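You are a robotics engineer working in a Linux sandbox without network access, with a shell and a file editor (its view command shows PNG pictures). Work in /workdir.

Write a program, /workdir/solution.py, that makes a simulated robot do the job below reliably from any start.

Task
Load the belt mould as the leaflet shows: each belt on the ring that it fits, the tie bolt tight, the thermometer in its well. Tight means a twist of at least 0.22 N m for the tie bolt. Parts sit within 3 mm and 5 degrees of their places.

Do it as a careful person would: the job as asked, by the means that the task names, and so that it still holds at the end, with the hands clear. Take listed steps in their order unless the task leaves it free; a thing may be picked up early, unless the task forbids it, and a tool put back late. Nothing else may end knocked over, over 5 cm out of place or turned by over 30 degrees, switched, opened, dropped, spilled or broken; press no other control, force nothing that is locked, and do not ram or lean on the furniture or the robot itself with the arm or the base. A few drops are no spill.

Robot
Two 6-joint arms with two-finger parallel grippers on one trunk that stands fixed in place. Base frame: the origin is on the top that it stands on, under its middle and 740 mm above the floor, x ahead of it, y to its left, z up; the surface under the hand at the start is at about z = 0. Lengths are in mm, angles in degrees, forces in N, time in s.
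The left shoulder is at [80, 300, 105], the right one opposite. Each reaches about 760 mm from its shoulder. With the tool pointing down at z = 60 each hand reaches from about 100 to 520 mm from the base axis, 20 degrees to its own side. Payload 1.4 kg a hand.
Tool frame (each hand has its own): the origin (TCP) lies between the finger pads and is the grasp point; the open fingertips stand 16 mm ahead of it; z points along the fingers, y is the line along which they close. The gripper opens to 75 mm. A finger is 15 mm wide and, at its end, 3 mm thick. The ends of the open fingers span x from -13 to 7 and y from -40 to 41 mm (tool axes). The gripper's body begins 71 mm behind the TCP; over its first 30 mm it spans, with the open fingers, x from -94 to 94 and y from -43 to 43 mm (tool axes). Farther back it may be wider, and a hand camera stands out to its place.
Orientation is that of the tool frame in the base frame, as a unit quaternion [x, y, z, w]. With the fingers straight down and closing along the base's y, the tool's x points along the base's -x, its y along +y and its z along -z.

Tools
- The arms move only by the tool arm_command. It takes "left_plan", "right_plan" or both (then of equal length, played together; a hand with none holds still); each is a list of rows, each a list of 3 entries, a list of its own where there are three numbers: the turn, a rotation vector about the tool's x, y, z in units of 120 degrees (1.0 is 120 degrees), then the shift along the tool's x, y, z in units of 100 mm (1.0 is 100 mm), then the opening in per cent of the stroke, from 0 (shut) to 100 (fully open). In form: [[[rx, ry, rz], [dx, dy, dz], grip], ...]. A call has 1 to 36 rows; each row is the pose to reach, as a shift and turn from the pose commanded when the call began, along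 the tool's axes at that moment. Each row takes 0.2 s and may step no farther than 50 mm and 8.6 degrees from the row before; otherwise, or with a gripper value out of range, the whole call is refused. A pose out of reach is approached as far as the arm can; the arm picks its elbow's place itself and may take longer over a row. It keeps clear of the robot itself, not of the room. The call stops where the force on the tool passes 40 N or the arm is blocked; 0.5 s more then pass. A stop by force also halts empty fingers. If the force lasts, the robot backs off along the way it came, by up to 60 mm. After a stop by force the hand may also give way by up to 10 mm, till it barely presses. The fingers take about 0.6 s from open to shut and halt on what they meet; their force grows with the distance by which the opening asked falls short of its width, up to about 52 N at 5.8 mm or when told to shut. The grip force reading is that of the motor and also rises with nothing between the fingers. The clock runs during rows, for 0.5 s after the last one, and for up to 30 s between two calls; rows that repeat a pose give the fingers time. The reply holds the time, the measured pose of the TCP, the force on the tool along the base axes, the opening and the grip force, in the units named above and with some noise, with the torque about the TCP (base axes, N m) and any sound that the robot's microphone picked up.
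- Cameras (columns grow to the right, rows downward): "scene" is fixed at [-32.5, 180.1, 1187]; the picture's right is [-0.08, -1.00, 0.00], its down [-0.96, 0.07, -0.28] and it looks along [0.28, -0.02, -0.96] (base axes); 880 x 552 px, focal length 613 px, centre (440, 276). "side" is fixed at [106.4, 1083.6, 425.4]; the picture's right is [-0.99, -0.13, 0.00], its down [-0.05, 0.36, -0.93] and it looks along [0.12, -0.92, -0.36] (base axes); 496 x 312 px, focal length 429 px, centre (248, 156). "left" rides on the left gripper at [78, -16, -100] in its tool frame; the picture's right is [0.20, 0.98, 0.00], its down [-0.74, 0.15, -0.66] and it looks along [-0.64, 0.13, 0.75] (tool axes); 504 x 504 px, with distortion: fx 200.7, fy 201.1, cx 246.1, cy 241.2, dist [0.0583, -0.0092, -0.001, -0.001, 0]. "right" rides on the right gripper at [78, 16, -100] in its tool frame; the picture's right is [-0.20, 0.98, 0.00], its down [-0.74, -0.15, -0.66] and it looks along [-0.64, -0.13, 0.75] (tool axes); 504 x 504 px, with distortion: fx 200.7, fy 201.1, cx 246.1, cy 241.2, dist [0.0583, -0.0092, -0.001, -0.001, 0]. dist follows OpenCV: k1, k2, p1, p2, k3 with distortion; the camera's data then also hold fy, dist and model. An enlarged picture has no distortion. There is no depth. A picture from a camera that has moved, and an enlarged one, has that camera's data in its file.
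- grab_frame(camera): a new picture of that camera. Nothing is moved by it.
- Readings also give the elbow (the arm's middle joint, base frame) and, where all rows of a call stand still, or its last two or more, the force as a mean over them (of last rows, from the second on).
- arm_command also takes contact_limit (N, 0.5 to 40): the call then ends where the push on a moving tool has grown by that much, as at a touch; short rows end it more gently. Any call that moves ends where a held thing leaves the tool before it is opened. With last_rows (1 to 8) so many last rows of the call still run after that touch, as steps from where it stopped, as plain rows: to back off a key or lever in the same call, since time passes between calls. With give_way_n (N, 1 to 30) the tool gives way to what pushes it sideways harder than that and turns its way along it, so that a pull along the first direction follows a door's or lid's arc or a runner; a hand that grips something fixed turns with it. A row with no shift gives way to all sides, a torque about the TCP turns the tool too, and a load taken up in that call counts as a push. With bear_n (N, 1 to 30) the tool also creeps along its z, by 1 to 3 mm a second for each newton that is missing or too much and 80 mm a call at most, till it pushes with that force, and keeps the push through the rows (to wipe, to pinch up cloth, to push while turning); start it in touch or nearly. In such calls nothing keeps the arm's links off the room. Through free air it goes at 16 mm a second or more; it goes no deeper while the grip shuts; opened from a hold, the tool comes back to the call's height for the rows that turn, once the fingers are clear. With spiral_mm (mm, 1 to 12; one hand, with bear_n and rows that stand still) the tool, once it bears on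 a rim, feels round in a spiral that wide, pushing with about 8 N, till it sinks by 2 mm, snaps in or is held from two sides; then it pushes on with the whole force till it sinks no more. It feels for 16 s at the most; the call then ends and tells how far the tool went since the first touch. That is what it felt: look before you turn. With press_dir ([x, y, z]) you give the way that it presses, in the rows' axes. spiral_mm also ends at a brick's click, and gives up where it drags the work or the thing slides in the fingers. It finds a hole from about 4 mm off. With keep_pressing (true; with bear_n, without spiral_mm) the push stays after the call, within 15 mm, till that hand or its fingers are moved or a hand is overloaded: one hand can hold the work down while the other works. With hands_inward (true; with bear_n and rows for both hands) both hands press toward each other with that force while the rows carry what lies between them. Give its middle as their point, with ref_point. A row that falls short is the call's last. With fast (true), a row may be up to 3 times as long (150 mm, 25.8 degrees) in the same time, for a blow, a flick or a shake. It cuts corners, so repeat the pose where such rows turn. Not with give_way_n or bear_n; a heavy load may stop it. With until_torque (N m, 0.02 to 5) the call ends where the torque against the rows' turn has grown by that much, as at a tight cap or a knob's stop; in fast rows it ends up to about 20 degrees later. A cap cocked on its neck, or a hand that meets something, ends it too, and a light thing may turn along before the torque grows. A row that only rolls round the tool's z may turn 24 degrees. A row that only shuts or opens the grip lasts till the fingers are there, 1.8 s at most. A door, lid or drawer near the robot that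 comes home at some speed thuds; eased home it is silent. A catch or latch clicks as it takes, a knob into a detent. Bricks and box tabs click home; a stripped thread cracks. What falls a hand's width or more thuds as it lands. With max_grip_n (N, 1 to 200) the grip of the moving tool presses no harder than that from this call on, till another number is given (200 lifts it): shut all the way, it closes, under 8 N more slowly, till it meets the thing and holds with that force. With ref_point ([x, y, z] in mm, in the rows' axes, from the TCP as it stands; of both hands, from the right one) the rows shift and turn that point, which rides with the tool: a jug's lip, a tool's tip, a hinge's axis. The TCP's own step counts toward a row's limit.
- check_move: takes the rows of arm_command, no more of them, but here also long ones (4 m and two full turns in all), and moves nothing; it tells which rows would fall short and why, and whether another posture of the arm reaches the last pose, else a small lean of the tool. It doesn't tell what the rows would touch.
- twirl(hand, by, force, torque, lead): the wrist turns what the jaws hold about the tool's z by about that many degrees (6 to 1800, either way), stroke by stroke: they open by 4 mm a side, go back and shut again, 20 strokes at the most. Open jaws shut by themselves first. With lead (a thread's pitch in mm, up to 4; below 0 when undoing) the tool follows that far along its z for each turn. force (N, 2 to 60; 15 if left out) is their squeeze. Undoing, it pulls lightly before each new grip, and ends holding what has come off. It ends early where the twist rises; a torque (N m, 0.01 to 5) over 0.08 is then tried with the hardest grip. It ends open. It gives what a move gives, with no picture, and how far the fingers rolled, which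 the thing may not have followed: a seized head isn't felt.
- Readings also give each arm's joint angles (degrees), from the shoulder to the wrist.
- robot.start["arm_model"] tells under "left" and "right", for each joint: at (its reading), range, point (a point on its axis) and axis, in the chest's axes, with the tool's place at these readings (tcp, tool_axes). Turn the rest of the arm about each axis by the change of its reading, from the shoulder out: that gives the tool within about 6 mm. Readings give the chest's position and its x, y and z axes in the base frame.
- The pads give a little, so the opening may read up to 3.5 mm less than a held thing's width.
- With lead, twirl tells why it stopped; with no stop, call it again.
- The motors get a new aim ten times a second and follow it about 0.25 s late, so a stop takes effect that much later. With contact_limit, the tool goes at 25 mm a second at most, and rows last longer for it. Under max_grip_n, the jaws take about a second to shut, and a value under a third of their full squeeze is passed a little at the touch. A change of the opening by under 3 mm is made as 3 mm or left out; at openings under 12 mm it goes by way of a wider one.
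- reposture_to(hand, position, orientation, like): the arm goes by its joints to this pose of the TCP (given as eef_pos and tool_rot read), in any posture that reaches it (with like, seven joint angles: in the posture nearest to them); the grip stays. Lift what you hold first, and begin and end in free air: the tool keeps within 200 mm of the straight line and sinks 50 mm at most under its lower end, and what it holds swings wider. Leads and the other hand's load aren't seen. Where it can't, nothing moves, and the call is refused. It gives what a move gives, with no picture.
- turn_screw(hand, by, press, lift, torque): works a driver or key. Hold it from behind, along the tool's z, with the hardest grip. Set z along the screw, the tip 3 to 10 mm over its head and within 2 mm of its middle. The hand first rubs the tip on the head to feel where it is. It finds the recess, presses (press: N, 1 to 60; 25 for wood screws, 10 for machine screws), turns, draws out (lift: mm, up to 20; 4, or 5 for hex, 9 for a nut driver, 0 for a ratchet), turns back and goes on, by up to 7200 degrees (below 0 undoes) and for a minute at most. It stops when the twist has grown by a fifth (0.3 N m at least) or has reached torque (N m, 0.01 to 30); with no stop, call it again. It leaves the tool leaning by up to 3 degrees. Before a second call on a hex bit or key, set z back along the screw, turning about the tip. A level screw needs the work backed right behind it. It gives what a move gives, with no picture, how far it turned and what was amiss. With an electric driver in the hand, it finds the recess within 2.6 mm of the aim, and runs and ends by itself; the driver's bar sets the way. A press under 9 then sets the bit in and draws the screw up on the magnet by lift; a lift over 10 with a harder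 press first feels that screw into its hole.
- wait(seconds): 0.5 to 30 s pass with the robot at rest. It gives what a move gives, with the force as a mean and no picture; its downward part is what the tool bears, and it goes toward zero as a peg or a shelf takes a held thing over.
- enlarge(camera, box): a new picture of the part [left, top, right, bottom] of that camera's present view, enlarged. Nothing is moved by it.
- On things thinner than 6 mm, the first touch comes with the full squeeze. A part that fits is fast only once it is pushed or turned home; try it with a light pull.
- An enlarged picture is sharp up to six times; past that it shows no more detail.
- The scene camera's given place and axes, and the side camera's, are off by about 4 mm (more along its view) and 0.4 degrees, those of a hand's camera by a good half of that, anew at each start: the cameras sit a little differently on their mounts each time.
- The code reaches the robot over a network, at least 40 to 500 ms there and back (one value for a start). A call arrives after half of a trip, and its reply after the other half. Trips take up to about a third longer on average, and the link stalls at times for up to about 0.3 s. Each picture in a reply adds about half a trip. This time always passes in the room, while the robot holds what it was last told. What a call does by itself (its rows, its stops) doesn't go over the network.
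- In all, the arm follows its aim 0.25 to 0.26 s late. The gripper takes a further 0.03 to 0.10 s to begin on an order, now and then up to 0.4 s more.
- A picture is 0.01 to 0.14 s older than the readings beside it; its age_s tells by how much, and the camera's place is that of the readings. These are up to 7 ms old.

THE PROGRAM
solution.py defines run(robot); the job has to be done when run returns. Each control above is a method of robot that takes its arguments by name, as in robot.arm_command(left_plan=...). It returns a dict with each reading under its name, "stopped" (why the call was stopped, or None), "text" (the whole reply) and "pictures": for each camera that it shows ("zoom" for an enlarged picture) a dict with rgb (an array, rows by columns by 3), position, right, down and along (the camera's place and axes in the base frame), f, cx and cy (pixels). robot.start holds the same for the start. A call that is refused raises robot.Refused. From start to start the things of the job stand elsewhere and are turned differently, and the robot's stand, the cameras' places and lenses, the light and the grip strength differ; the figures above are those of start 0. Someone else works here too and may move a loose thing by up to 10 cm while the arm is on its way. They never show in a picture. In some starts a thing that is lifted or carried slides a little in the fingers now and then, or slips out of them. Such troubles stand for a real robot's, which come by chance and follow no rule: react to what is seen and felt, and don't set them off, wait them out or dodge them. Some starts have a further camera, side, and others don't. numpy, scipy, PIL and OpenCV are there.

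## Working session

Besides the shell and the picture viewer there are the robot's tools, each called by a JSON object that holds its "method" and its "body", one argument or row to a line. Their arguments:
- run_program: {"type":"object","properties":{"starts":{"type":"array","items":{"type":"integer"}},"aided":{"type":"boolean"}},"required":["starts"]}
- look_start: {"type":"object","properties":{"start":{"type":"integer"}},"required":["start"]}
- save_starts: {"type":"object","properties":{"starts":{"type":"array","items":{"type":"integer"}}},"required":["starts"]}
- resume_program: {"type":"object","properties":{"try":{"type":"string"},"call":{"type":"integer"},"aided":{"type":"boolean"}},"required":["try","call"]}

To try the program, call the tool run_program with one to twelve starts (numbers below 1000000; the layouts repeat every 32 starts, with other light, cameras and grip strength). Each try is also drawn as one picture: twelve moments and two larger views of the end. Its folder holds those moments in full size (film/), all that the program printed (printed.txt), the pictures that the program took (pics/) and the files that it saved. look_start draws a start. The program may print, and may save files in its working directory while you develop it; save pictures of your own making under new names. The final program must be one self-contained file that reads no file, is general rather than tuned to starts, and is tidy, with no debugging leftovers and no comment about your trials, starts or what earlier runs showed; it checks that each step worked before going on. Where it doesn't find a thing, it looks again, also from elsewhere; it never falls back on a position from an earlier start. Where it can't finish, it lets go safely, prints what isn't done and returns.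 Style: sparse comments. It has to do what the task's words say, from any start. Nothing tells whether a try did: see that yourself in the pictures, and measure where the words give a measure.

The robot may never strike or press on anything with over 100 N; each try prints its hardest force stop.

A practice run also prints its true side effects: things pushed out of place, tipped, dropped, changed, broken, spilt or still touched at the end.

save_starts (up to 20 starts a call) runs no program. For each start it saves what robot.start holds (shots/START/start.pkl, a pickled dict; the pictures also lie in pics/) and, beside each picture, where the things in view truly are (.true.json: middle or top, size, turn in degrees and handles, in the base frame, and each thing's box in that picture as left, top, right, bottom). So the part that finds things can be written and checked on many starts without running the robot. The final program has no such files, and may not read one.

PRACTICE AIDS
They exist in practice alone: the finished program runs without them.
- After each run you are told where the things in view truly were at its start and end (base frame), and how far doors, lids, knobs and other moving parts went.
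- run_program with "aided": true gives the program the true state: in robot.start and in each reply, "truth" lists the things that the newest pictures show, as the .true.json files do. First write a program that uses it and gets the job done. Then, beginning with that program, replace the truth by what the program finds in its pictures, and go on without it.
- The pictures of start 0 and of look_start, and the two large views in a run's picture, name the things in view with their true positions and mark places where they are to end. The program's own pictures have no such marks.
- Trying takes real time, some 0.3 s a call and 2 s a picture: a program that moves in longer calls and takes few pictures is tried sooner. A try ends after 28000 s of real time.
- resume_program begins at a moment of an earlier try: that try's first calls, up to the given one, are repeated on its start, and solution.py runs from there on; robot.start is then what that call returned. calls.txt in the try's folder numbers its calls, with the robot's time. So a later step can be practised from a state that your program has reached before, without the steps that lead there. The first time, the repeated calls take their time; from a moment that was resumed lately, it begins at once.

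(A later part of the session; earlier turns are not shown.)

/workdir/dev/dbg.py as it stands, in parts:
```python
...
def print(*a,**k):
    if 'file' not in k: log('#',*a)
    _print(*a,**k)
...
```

View /workdir/m.png

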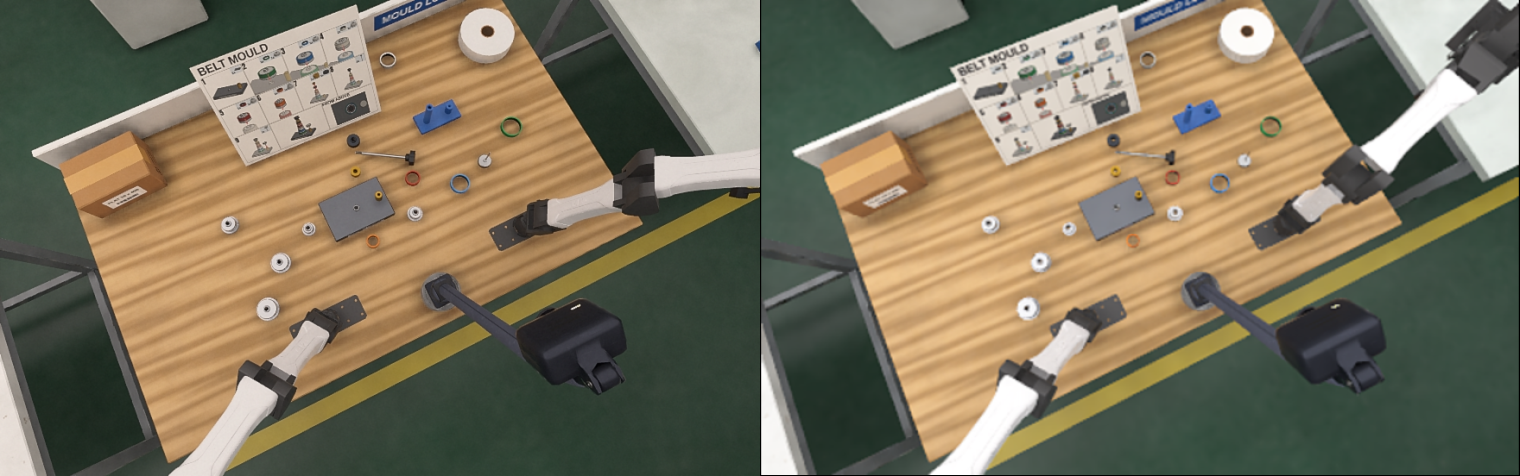

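```bash
cd /workdir && cat > solution.py <<'E'
def run(robot):
    print(robot.start['text'][:1500])
    print(robot.wait(seconds=1)['text'][:1200])
E
```

```text
(no output)
```

{"method": "resume_program", "body": {
  "try": "056_start292",
  "call": 27
}}

```text
start 292: the program ran to its end; ended at 44 s after 1 calls; force stops 0; side effects: none; picture: runs/057_start292/film.png
truly, at the start (base frame, mm): largest mould ring middle [160.0, 428.0, 13.0], turned -174.0 degrees; uncured belt middle [333.0, -409.0, 6.0], turned -88.0 degrees; large mould ring middle [259.0, 348.0, 13.0], turned 105.0 degrees; uncured belt middle [245.0, -193.0, 6.0], turned -91.0 degrees; medium mould ring middle [417.0, 432.0, 13.0], turned 162.0 degrees; uncured belt middle [682.0, -182.0, 6.0], turned 32.0 degrees; small mould ring middle [223.0, -40.0, 13.0], turned -156.0 degrees; uncured belt middle [318.0, -81.0, 6.0], turned 116.0 degrees; smallest mould ring middle [311.0, 242.0, 13.0], turned -105.0 degrees; uncured belt middle [204.0, 99.0, 6.0], turned 88.0 degrees; mould cover middle [493.0, 21.0, 10.0], turned -12.0 degrees; thrust collar middle [405.0, 56.0, 8.0], turned -28.0 degrees; dial thermometer middle [274.0, -288.0, 34.0], turned 85.0 degrees; tie bolt middle [412.0, -40.0, 12.0], turned 3.0 degrees; bolt holder middle [455.0, -230.0, 45.0], turned -90.0 degrees; mould base middle [305.0, 100.0, 24.0], turned -90.0 degrees
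truly, at the end (base frame, mm): largest mould ring middle [160.0, 428.0, 13.0], turned -174.0 degrees; uncured belt middle [333.0, -409.0, 6.0], turned -88.0 degrees; large mould ring middle [259.0, 348.0, 13.0], turned 105.0 degrees; uncured belt middle [245.0, -193.0, 6.0], turned -91.0 degrees; medium mould ring middle [417.0, 432.0, 13.0], turned 162.0 degrees; uncured belt middle [682.0, -182.0, 6.0], turned 32.0 degrees; small mould ring middle [223.0, -40.0, 13.0], turned -156.0 degrees; uncured belt middle [318.0, -81.0, 6.0], turned 116.0 degrees; smallest mould ring middle [311.0, 242.0, 13.0], turned -105.0 degrees; uncured belt middle [204.0, 99.0, 6.0], turned 88.0 degrees; mould cover middle [493.0, 21.0, 10.0], turned -12.0 degrees; thrust collar middle [405.0, 56.0, 8.0], turned -28.0 degrees; dial thermometer middle [274.0, -288.0, 34.0], turned 85.0 degrees; tie bolt middle [412.0, -40.0, 12.0], turned 3.0 degrees
time_s: 42.5
left_eef_pos: [-200.2, 676.2, 353.8]
left_tool_rot: [0.8, -0.418, -0.382, -0.201]
left_force: [-0.3, 1.7, 1.3]
left_wrist_torque: [-0.01, 0.01, -0.03]
left_gripper_width: 75.0
left_gripper_force: 0.1
left_joint angles: [-124.7, 29.3, 0.0, 20.6, 79.0, 89.9, 0.2]
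left_elbow: [-24.9, 423.0, 335.0]
right_eef_pos: [163.9, -698.2, 425.9]
right_tool_rot: [0.492, 0.636, -0.363, 0.471]
right_force: [-1.0, 1.7, -4.9]
right_wrist_torque: [-0.03, -0.02, 0.02]
right_gripper_width: 75.0
right_gripper_force: 0.1
right_joint angles: [-75.4, -2.6, 0.0, 64.1, 45.6, 89.9, 0.1]
right_elbow: [61.9, -308.1, 369.1]
right joints allow a turn about the tool's z of: [120.0, -120.0]
chest position: [-0.1, -0.0, 105.1]
chest axes: [[1.0, 0.0, 0.0], [0.0, 1.0, 0.0], [0.0, 0.0, 1.0]]
stops so far: 1
stopped in row 13 (right hand): the arm was blocked; the commanded pose is now the measured one
time_s: 44.1
left_eef_pos: [-200.2, 676.2, 353.8]
left_tool_rot: [0.8, -0.418, -0.382, -0.201]
left_force: [0.2, 1.7, 1.2]
left_mean force: [-0.23, 0.66, 1.03]
left_wrist_torque: [-0.01, -0.01, 0.05]
left_gripper_width: 75.0
left_gripper_force: 0.1
left_joint angles: [-124.7, 29.3, 0.0, 20.6, 79.0, 89.9, 0.2]
left_elbow: [-24.9, 423.0, 335.0]
right_eef_pos: [163.7, -697.7, 430.1]
right_tool_rot: [0.49, 0.633, -0.365, 0.475]
right_force: [0.0, 1.5, -5.1]
right_mean force: [-0.66, 1.94, -4.61]
right_wrist_torque: [-0.01, 0.03, -0.01]
right_gripper_width: 75.0
right_gripper_force: 0.0
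right_joint angles: [-75.4, -2.6, 0.0, 63.5, 45.6, 89.9, 0.1]
right_elbow: [61.9, -308.1, 369.1]
chest position: [-0.1, -0.0, 105.1]
chest axes: [[1.0, 0.0, 0.0], [0.0, 1.0, 0.0], [0.0, 0.0, 1.0]]
stops so far: 1
```

```bash
cd /workdir && ./mk
```

```text
(no output)
```

```bash
cd /workdir && python -m pyflakes solution.py; wc solution.py; awk 'length>120' solution.py | wc -l; grep -n "open(\|pickle\|truth\|time\.\|print(" solution.py; grep -n "#" solution.py; cat dev/p30*.py dev/p40*.py
```

```text
  2415  14073 114822 solution.py
0
2383:                print(error)
2415:    print('Not done: ' + ', '.join(left) if left else 'The mould is loaded.')
17:# ---------------------------------------------------------------- geometry
91:# ---------------------------------------------------------------- shapes
92:# Each shape gives its edges, what it hides from an eye, and its distance from points.
93:# An edge point is (place, tangent, radius); a slender shaft gives its middle line and its radius.
268:# The bolt and the thermometer have their origin at the tip and their z towards the head.
286:# ---------------------------------------------------------------- pictures
618:# ---------------------------------------------------------------- finding things
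631:# Where to look (radius, height) and the ranges of lightness, chroma and hue to be seen there.
702:# The outline of a lying rod, the steps in which to turn it, its ways to lie, and how far out its head is.
825:# ---------------------------------------------------------------- kinematics
933:# ---------------------------------------------------------------- arms
1030:        # Shift and lean of the foot, zero of each joint, sag of shoulder, elbow and wrist.
1190:# ---------------------------------------------------------------- knowing the table
1432:# ---------------------------------------------------------------- moving about
1438:# Postures that between them leave all of the table open to the fixed camera.
1665:# ---------------------------------------------------------------- taking and leaving things
2003:# ---------------------------------------------------------------- stacking the mould
2040:        # A belt is let go when the finger inside it is about to meet its ring.
2081:# ---------------------------------------------------------------- bolt and thermometer
2083:# What each goes into, the mouth of its hole there, how far the hand takes it in, and how far it then sinks.
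2086:# The knob is held on the axis of the wrist's last joint, so that one joint alone turns it.
2239:# ---------------------------------------------------------------- the job

# ---------------------------------------------------------------- pictures

WOOD = np.array([180, 145, 105])


def sample(image, px):
    flat = px.reshape(-1, 2).astype(np.float32)
    padded = np.resize(flat, (-(-len(flat) // 1024), 1024, 2))
    values = cv2.remap(image, padded, None, cv2.INTER_LINEAR)
    return values.reshape(-1, *image.shape[2:])[:len(flat)].reshape(*px.shape[:-1], *image.shape[2:])


def lab_of(rgb):
    return cv2.cvtColor(rgb.astype(np.float32) / 255, cv2.COLOR_RGB2Lab)


def shades(lab):
    """Lightness, chroma and hue."""
    light, a, b = np.moveaxis(lab, -1, 0)
    return light, np.hypot(a, b), np.degrees(np.arctan2(b, a)) % 360


def contrasts(rgb, steel):
    """Smooth channels to seek edges in; with steel, those that set grey and black off against colour."""
    light, a, b = cv2.split(lab_of(rgb))
    if steel:
        red, green, blue = [np.log(c + np.float32(25)) for c in cv2.split(rgb)]
        light, a, b = np.minimum(light, 38), 45 * (red - blue), 25 * (red - green)
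    else:
        a, b = 0.7 * a, 0.7 * b
    return [cv2.GaussianBlur(c, (0, 0), sigma) for c, sigma in ((light, 0.9), (a, 1.1), (b, 1.1))]


def gradients(channels):
    return [cv2.merge([cv2.Scharr(c, -1, *way, scale=1 / 32) for c in channels]) for way in ((1, 0), (0, 1))]


class Edges:
    """The edges of a colour picture; ridges holds their direction as a doubled angle."""

    def __init__(self, rgb, steel=False):
        self.gx, self.gy = gx, gy = gradients(contrasts(rgb, steel))
        a = sum(gx[..., i] ** 2 - gy[..., i] ** 2 for i in range(3))
        b = sum(2 * gx[..., i] * gy[..., i] for i in range(3))
        power = cv2.magnitude(a, b) + 1e-9
        strength = np.sqrt(power)
        self.floor = float(np.clip(2.5 * np.median(strength[::3, ::3]), 0.45, 1.3))
        dx, dy = cv2.polarToCart(None, cv2.phase(a, b) / 2)
        x, y = np.meshgrid(*[np.arange(n, dtype=np.float32) for n in rgb.shape[1::-1]], sparse=True)
        ahead = cv2.remap(strength, x + dx, y + dy, cv2.INTER_LINEAR)
        behind = cv2.remap(strength, x - dx, y - dy, cv2.INTER_LINEAR)
        weight = np.clip(strength / self.floor - 1, 0, 1) * (strength >= ahead) * (strength > behind)
        self.ridges = np.dstack([weight * a / power, weight * b / power])
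        self.blurred = {}

    def oriented(self, sigma):
        if sigma not in self.blurred:
            self.blurred[sigma] = cv2.GaussianBlur(self.ridges, (0, 0), sigma) * np.float32(2.5 * sigma)
        return self.blurred[sigma]

    def edge_offsets(self, px, normals, reach):
        """How far along each normal the nearest clear edge lies (nan where there is none)."""
        steps = np.arange(-np.ceil(reach) - 1, np.ceil(reach) + 1.1, 0.5)
        at = px[:, None] + steps[:, None] * normals[:, None]
        gx, gy = sample(self.gx, at), sample(self.gy, at)
        nx, ny = normals[:, 0, None, None], normals[:, 1, None, None]
        across, lengthwise = norm(gx * nx + gy * ny, axis=2), norm(gy * nx - gx * ny, axis=2)
        left, mid, right = across[:, :-4], across[:, 2:-2], across[:, 4:]
        peak = (mid >= across[:, 1:-3]) & (mid > across[:, 3:-1]) & (mid > self.floor)
        peak &= lengthwise[:, 2:-2] < 0.6 * mid
        merit = peak * np.minimum(mid / self.floor, 4) ** 0.5 * np.exp(-(steps[2:-2] / reach) ** 2 * 2)
        best = np.arange(len(px)), merit.argmax(1)
        bend = np.minimum(left[best] - 2 * mid[best] + right[best], -1e-6)
        fine = np.clip(0.5 * (left[best] - right[best]) / bend, -0.5, 0.5)
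        return np.where(merit[best] > 0, steps[2:-2][best[1]] + fine, np.nan)

    def bar_offsets(self, px, normals, radii, reach):
        """How far along each normal the middle of a bar lies, whose sides may seem to be drawn in."""
        steps = np.arange(-reach - 0.5, reach + 0.6, 0.25)
        halves = np.outer(radii, [0.55, 0.7, 0.85, 1.0]) + 0.4
        sides = steps[:, None] + np.multiply.outer([-1, 1], halves[:, None])
        at = px[:, None, None] + sides[..., None] * normals[:, None, None]
        nx, ny = normals.T[..., None, None, None]
        before, after = sample(self.gx, at) * nx + sample(self.gy, at) * ny
        strength = np.sqrt(np.maximum(-(before * after).sum(-1), 0)).mean(-1)
        best = strength.argmax(1)
        clear = (strength.max(1) > 0.5 * self.floor) & (0 < best) & (best < len(steps) - 1)
        return np.where(clear, steps[best], np.nan)


class View:
    """A picture with its camera's pose T, and the shapes known to stand in the way."""

    def __init__(self, picture, camera=None):
        self.rgb, self.camera = picture['rgb'], camera
        self.size = np.array(self.rgb.shape[1::-1])
        axes = np.array([picture['right'], picture['down'], picture['along']]).T
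        self.T = pose(rot(rotvec(axes)), picture['position'])
        self.f = np.array([picture['f'], picture.get('fy', picture['f'])])
        self.c = np.array([picture['cx'], picture['cy']]) - 0.5
        self.dist = picture.get('dist')
        self.screens, self.traced, self.edges = [], {}, None

    def part(self, point, radius, steel=False):
        """The part of the view round a point, with its edges."""
        centre, half = self.project(point), radius * self.scale(point) * 1.2 + 12
        low = np.int32(np.clip((centre - half) // 48 * 48, 0, self.size - 48))
        high = np.int32(np.clip((centre + half) // 48 * 48 + 48, low + 48, self.size))
        part, key = copy(self), (*low, *high, steel)
        part.rgb, part.c, part.size = self.rgb[low[1]:high[1], low[0]:high[0]], self.c - low, high - low
        if key not in self.traced:
            if sum(edges.gx.size for edges in self.traced.values()) > 2e6:
                self.traced.clear()
            self.traced[key] = Edges(part.rgb, steel)
        part.edges = self.traced[key]
        return part

    def halved(self):
        half = copy(self)
        half.size, half.f, half.c, half.traced = self.size // 2, self.f / 2, self.c / 2 - 0.25, {}
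        even = self.rgb[:2 * half.size[1], :2 * half.size[0]]
        half.rgb = cv2.resize(even, tuple(half.size), interpolation=cv2.INTER_AREA)
        return half

    def balance(self):
        """Evens out brightness and colour cast, by the wood of the table."""
        few = self.rgb[::6, ::6]
        light, chroma, hue = shades(lab_of(few))
        wood = (chroma > 0.2 * (light + 16)) & (50 < hue) & (hue < 100)
        if wood.mean() > 0.08:
            self.rgb, self.traced = cv2.transform(self.rgb, np.diag(WOOD / np.median(few[wood], 0))), {}

    def colours(self, px):
        return lab_of(sample(self.rgb, px)[None])[0]

    @property
    def eye(self):
        return self.T[:3, 3]

    def project(self, points):
        p = (points - self.eye) @ self.T[:3, :3]
        xy = p[..., :2] / np.maximum(p[..., 2:], 1.0)
        if self.dist is not None:
            k1, k2, p1, p2, k3 = self.dist
            xy = np.clip(xy, -2, 2)
            x, y, r2 = xy[..., 0], xy[..., 1], np.minimum((xy ** 2).sum(-1), 4.0)
            k = 1 + r2 * (k1 + r2 * (k2 + r2 * k3))
            xy = np.stack([x * k + 2 * p1 * x * y + p2 * (r2 + 2 * x * x),
                           y * k + 2 * p2 * x * y + p1 * (r2 + 2 * y * y)], -1)
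        return xy * self.f + self.c

    def rays(self, px):
        xy = (np.asarray(px, float) - self.c) / self.f
        if self.dist is not None:
            flat = cv2.undistortPoints(xy.reshape(-1, 1, 2), np.eye(3), np.array(self.dist, float))
            xy = flat.reshape(xy.shape)
        return np.concatenate([xy, np.ones_like(xy[..., :1])], -1) @ self.T[:3, :3].T

    def ground(self, px, z=0.0):
        ray = self.rays(px)
        return self.eye + ray * ((z - self.eye[2]) / ray[..., 2:])

    def scale(self, points):
        """Pixels per mm."""
        return self.f[0] / np.maximum((points - self.eye) @ self.T[:3, 2], 20.0)

    def shows(self, points, screens=()):
        px = self.project(points)
        seen = ((px > 3) & (px < self.size - 4)).all(-1) & ((points - self.eye) @ self.T[:3, 2] > 10)
        rays = unit(points - self.eye)
        for screen, S in self.screens + list(screens):
            towards = apply(S, screen.centre) - self.eye
            behind = np.flatnonzero(seen & (towards @ towards - (rays @ towards) ** 2 < screen.bound ** 2))
            for k in range(0, len(behind), 4000):
                i = behind[k:k + 4000]
                seen[i] = ~screen.hides(apply(inv(S), points[i]), apply(inv(S), self.eye))
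        return seen


class Contour:
    """The visible edges of a shape at pose T in one view, as points in the base frame."""

    def __init__(self, view, shape, T, spacing=5.0, most=700):
        self.view = view
        eye = apply(inv(T), view.eye)
        edges = shape.edges(eye, max(spacing / view.scale(apply(T, shape.centre)), 0.6))
        edges = edges[np.linspace(0, len(edges) - 1, min(len(edges), 2 * most)).astype(int)]
        edges = edges[~shape.hides(edges[:, :3], eye)]
        shown = view.shows(apply(T, edges[:, :3]))
        self.share = shown.sum() / max(len(edges), 1)
        self.points = apply(T, edges[shown, :3])
        self.px, self.radii = view.project(self.points), edges[shown, 6] * view.scale(self.points)
        along = unit(view.project(self.points + 0.1 * edges[shown, 3:6] @ T[:3, :3].T) - self.px)
        self.normals = np.c_[-along[:, 1], along[:, 0]]
        self.double = np.c_[self.normals[:, 0] ** 2 - self.normals[:, 1] ** 2,
                            2 * self.normals[:, 0] * self.normals[:, 1]].astype(np.float32)
        self.sides = self.normals * (0.8 * self.radii * np.resize([1, 1, -1, -1], len(self.px)))[:, None]

    def scores(self, px, sigma, every=1):
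        """How well the picture's edges match, for many placings px of these points."""
        match = (sample(self.view.edges.oriented(sigma), px + self.sides[::every]) * self.double[::every]).sum(-1)
        return np.clip(match, -0.3, 1.0).mean(-1)

    def offsets(self, reach):
        offsets = self.view.edges.edge_offsets(self.px, self.normals, reach)
        bar = self.radii > 0
        if bar.any():
            offsets[bar] = self.view.edges.bar_offsets(self.px[bar], self.normals[bar], self.radii[bar], reach)
        return offsets

    def support(self):
        reach = np.clip(0.3 * self.view.scale(self.points[0]), 1.3, 2.2)
        return float(np.mean(np.abs(self.offsets(reach + 1)) < reach))


def freedom(shifts, turns=(0, 0, 0), axes=np.eye(3)):
    """Rows of likely motions (mm, degrees) along and about the given axes."""
    rows = [np.r_[axes[:, i] * s, 0, 0, 0] for i, s in enumerate(shifts) if s]
    rows += [np.r_[0, 0, 0, axes[:, i] * s] for i, s in enumerate(turns) if s]
    return np.array(rows)


def moved(points, motions, pivot):
    R = Rotation.from_rotvec(motions[:, 3:], degrees=True).as_matrix()
    return (points - pivot) @ R.transpose(0, 2, 1) + pivot + motions[:, None, :3]


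def displaced(T, motion, pivot):
    return shift(*motion[:3]) @ about(rot(motion[3:]), pivot) @ T


class Fit:
    """A shape's pose found from the edges in a view, as amounts x of the free motions."""

    def __init__(self, view, shape, T, free, steel=False, search=True):
        self.shape, self.free, self.pivot = shape, free, apply(T, shape.centre)
        self.view = view.part(self.pivot, shape.bound + 2 * norm(free[:, :3], axis=0).max(), steel)
        self.start = self.T = T
        self.support = self.share = best = 0.0
        for seed in self.search() if search else [np.zeros(len(free))]:
            x, contour, firmness = self.refine(seed)
            if contour and contour.support() * contour.share ** 0.3 > best:
                self.T, self.x, self.firmness = self.at(x), x, firmness
                self.support, self.share = contour.support(), contour.share
                self.count = self.support * len(contour.px)
                best = self.support * self.share ** 0.3

    def at(self, x):
        return displaced(self.start, x @ self.free, self.pivot)

    def contour(self, x, **options):
        contour = Contour(self.view, self.shape, self.at(x), **options)
        return contour if len(contour.px) >= 8 else None

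    def placed(self, contour, x, xs, every=1):
        rest = apply(self.start @ inv(self.at(x)), contour.points[::every])
        return self.view.project(moved(rest, xs @ self.free, self.pivot))

    def slopes(self, contour, x):
        px = self.placed(contour, x, x + np.vstack([0 * x, 0.01 * np.eye(len(x))]))
        return ((px[1:] - px[0]) * contour.normals).sum(-1).T * 100

    def search(self):
        """Particles over the free motions, on ever sharper edges; gives a few distinct poses."""
        n = len(self.free)
        x = np.zeros(n)
        contour = self.contour(x, most=200)
        if not contour:
            return []
        slopes = self.slopes(contour, x)
        stiffness = slopes.T @ slopes / len(slopes)
        widest = np.sqrt(np.linalg.eigvalsh(stiffness)[-1])
        blurs = [s for s in (12.0, 8.0, 5.0, 3.0) if s < widest / 2.5] + [2.0, 1.3]
        random = np.random.default_rng(0)
        xs = random.normal(size=(800 * len(blurs), n))
        xs[0] = 0
        for level, blur in enumerate(blurs):
            jitter = np.linalg.cholesky(inv(stiffness / blur ** 2 + 4 * np.eye(n)))
            if level:
                x = xs[0]
                contour = self.contour(x, most=200)
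                if not contour:
                    return []
            for _ in range(3):
                every = 3 if len(xs) > 1000 else 1
                merit = contour.scores(self.placed(contour, x, xs, every), blur, every) - 0.006 * (xs ** 2).sum(1)
                elite = self.distinct(xs[np.argsort(-merit)[:300]], stiffness, 0.8 * blur, 20)
                children = np.repeat(elite, 20, 0)
                xs = np.vstack([elite, children + random.normal(size=children.shape) @ jitter.T * 0.7])
        return self.distinct(elite, stiffness, 2.0, 3)

    @staticmethod
    def distinct(xs, stiffness, apart, most):
        kept = []
        while len(xs) and len(kept) < most:
            kept.append(xs[0])
            d = xs - xs[0]
            xs = xs[((d @ stiffness) * d).sum(1) > apart ** 2]
        return np.array(kept)

    def refine(self, x):
        for reach in (3.5, 2.5, 1.5):
            contour = self.contour(x)
            if not contour:
                return x, None, None
            offsets = contour.offsets(reach)
            J, offsets = self.slopes(contour, x)[~np.isnan(offsets)], offsets[~np.isnan(offsets)]
            step = 0 * x
            for _ in range(4):
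                weight = 0.3 / (1 + ((offsets - J @ step) / (0.35 * reach)) ** 2) ** 2
                H = (J.T * weight) @ J
                step = np.linalg.solve(H + np.eye(len(x)), (J.T * weight) @ offsets - x)
            x = x + step
        return x, self.contour(x), H / (weight.sum() + 1e-9)


def stitched(wide, tiles, zoom):
    """One large picture from enlarged parts of a wide one."""
    size = np.int32(np.array(wide['rgb'].shape[1::-1]) * zoom)
    whole = dict(wide, f=wide['f'] * zoom, cx=wide['cx'] * zoom, cy=wide['cy'] * zoom)
    whole['rgb'] = cv2.resize(wide['rgb'], tuple(size), interpolation=cv2.INTER_CUBIC)
    for tile in tiles:
        k = whole['f'] / tile['f']
        M = np.array([[k, 0, whole['cx'] - 0.5 - k * (tile['cx'] - 0.5)],
                      [0, k, whole['cy'] - 0.5 - k * (tile['cy'] - 0.5)]])
        inside = cv2.warpAffine(np.ones(tile['rgb'].shape[:2], np.uint8), M, tuple(size), flags=cv2.INTER_NEAREST)
        part = cv2.warpAffine(tile['rgb'], M, tuple(size), flags=cv2.INTER_CUBIC, borderMode=cv2.BORDER_REPLICATE)
        gain = np.divide(cv2.mean(whole['rgb'], inside)[:3], cv2.mean(part, inside)[:3])
        cv2.copyTo(cv2.transform(part, np.diag(gain)), inside, whole['rgb'])
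    return whole


# ---------------------------------------------------------------- kinematics

SIDES = {'left': 1, 'right': -1}
LOWEST = np.array([-145.0, -85, 5, -85, -85, -114])
HIGHEST = np.array([145.0, 115, 172, 86, 85, 114])
LINKS = [((0, 0, 64), 2), ((20, 0, 41), 1), ((0, 0, 264), 1), ((245, 0, 60), 1), ((74, 0, 0), 2), ((0, 0, 0), 0)]
FLANGE = pose(ry(90), (166.27, 0, -44))


def arm_foot(hand):
    return np.array([60.0, 300.0 * SIDES[hand], 0.0])


def link_frames(hand, q):
    """Frames of the six links and of the tool, for joint angles q of any leading shape."""
    a = np.radians(np.asarray(q, float) - [0, 0, 90, 0, 0, 0])
    frames = [shift(*arm_foot(hand))]
    for j, (offset, axis) in enumerate(LINKS):
        step = np.tile(shift(*offset), a.shape[:-1] + (1, 1))
        u, v = (axis + 1) % 3, (axis + 2) % 3
        step[..., u, u] = step[..., v, v] = np.cos(a[..., j])
        step[..., v, u] = np.sin(a[..., j])
        step[..., u, v] = -step[..., v, u]
        frames.append(frames[-1] @ step)
    return frames[1:] + [frames[-1] @ FLANGE]


def forward(hand, q):
    return link_frames(hand, q)[-1]


def inverse(hand, T):
    """Joint angles for tool poses T of any leading shape; nan where out of reach."""
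    R = T[..., :3, :3]
    x, y, z = np.moveaxis(T[..., :3, 3] - R @ [44, 0, 166.27] - arm_foot(hand) - 105 * UP, -1, 0)
    turn = np.arctan2(y, x)
    radial = np.stack([np.cos(turn), np.sin(turn), 0 * turn], -1)
    across = np.stack([-np.sin(turn), np.cos(turn), 0 * turn], -1)
    sway = np.arcsin(np.clip((R[..., 2] * across).sum(-1), -1, 1))
    pitch = np.arctan2(-R[..., 2, 2], (R[..., 2] * radial).sum(-1))
    roll = np.arctan2((R[..., 0] * across).sum(-1), (R[..., 1] * across).sum(-1))
    u, v = np.hypot(x, y) - 20 - 74 * np.cos(pitch), z + 74 * np.sin(pitch)
    fore = np.hypot(245, 60)
    cosine = (u * u + v * v - 264 ** 2 - fore ** 2) / (2 * 264 * fore)
    bend = np.arccos(np.where(np.abs(cosine) <= 1, cosine, np.nan))
    lean = np.arctan2(u, v) - np.arctan2(fore * np.sin(bend), 264 + fore * cosine)
    elbow = bend + np.arctan2(60, 245)
    return np.degrees(np.stack([turn, lean, elbow, pitch - lean - elbow + np.pi / 2, sway, roll], -1))


def slack(q):
    """Degrees left to the nearest joint limit."""
    return np.nan_to_num(np.minimum(q - LOWEST, HIGHEST - q).min(-1), nan=-99)


def downward(point, yaw, tilt=0.0):
    """A tool pose with the fingers down, leaning by tilt towards the bearing yaw."""
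    return pose(rz(yaw) @ ry(180 - tilt), point)


def beads(a, b, count):
    return np.linspace(a, b, count)


ARM_BALLS = [
    (1, np.vstack([beads((0, 0, 0, 54), (0, 0, 220, 54), 6), (0, 0, 264, 70)])),
    (2, np.vstack([(20, 0, 50, 85), beads((85, 0, 58, 60), (195, 0, 60, 55), 3), (245, 0, 60, 42)])),
    (3, np.array([(50, 0, 0, 40), (74, 0, 45, 40)])),
    (5, beads((10, 0, 0, 38), (60, 0, 0, 33), 3))]
FINGER_BALLS = np.vstack([
    beads((4, 1.5, 13, 2), (3, 3.5, -14, 4), 6), beads((-5, 1.5, 12, 2), (-30, 4, -17, 4), 7),
    beads((-1, 1.5, 13, 2), (-14, 4, -15, 4), 4),
    beads((-1, 6, -26, 8), (-6, 14, -58, 15), 3), beads((-36, 6, -28, 8), (-60, 14, -58, 15), 3),
    beads((-18, 6, -26, 8), (-33, 14, -58, 15), 3)])


def body_balls(hand):
    """Balls (x, y, z, radius) that cover the gripper's body and its camera, in the tool frame."""
    side = -16 * SIDES[hand]
    body = [(x, y, -86, 18) for x in (-76, -50, -22) for y in (-30, 0, 30)]
    return np.vstack([body, beads((86, side, -108, 21), (10, side / 2, -125, 14), 4)])


def hand_balls(hand, opening):
    finger = FINGER_BALLS + [0, opening / 2, 0, 0]
    return np.vstack([finger, finger * [1, -1, 1, 1], body_balls(hand)])


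def load_balls(shape, T, every=6):
    """Balls that cover a turned part, held at the pose T."""
    balls = []
    for z in np.linspace(shape.foot + 3, shape.top - 3, int((shape.top - shape.foot) / 11) + 2):
        r = np.flatnonzero(shape.section[int(z * 10) - 25:int(z * 10) + 30].any(0)).max() / 10
        around = circle(r - 3)[0][::every] if r > 7 else np.zeros(1)
        balls.append(columns(around.real, around.imag, z, 3.5 if r > 7 else r + 1))
    balls = np.vstack(balls)
    return np.c_[apply(T, balls[:, :3]), balls[:, 3]]


def arm_balls(hand, q, carried):
    """Centres and radii of the balls that cover the arm and what rides with its tool."""
    frames = link_frames(hand, q)
    groups = ARM_BALLS + [(6, carried)]
    centres = [balls[:, :3] @ np.swapaxes(frames[i][..., :3, :3], -1, -2) + frames[i][..., None, :3, 3]
               for i, balls in groups]
    return np.concatenate(centres, -2), np.concatenate([balls[:, 3] for _, balls in groups])
python3.13: No module named pyflakes
```

```bash
cd /workdir && cp solution.py keep/final_a.py && md5sum solution.py
```

```text
e27c30d741a8f2555ddb14c39a2a3349  solution.py
```

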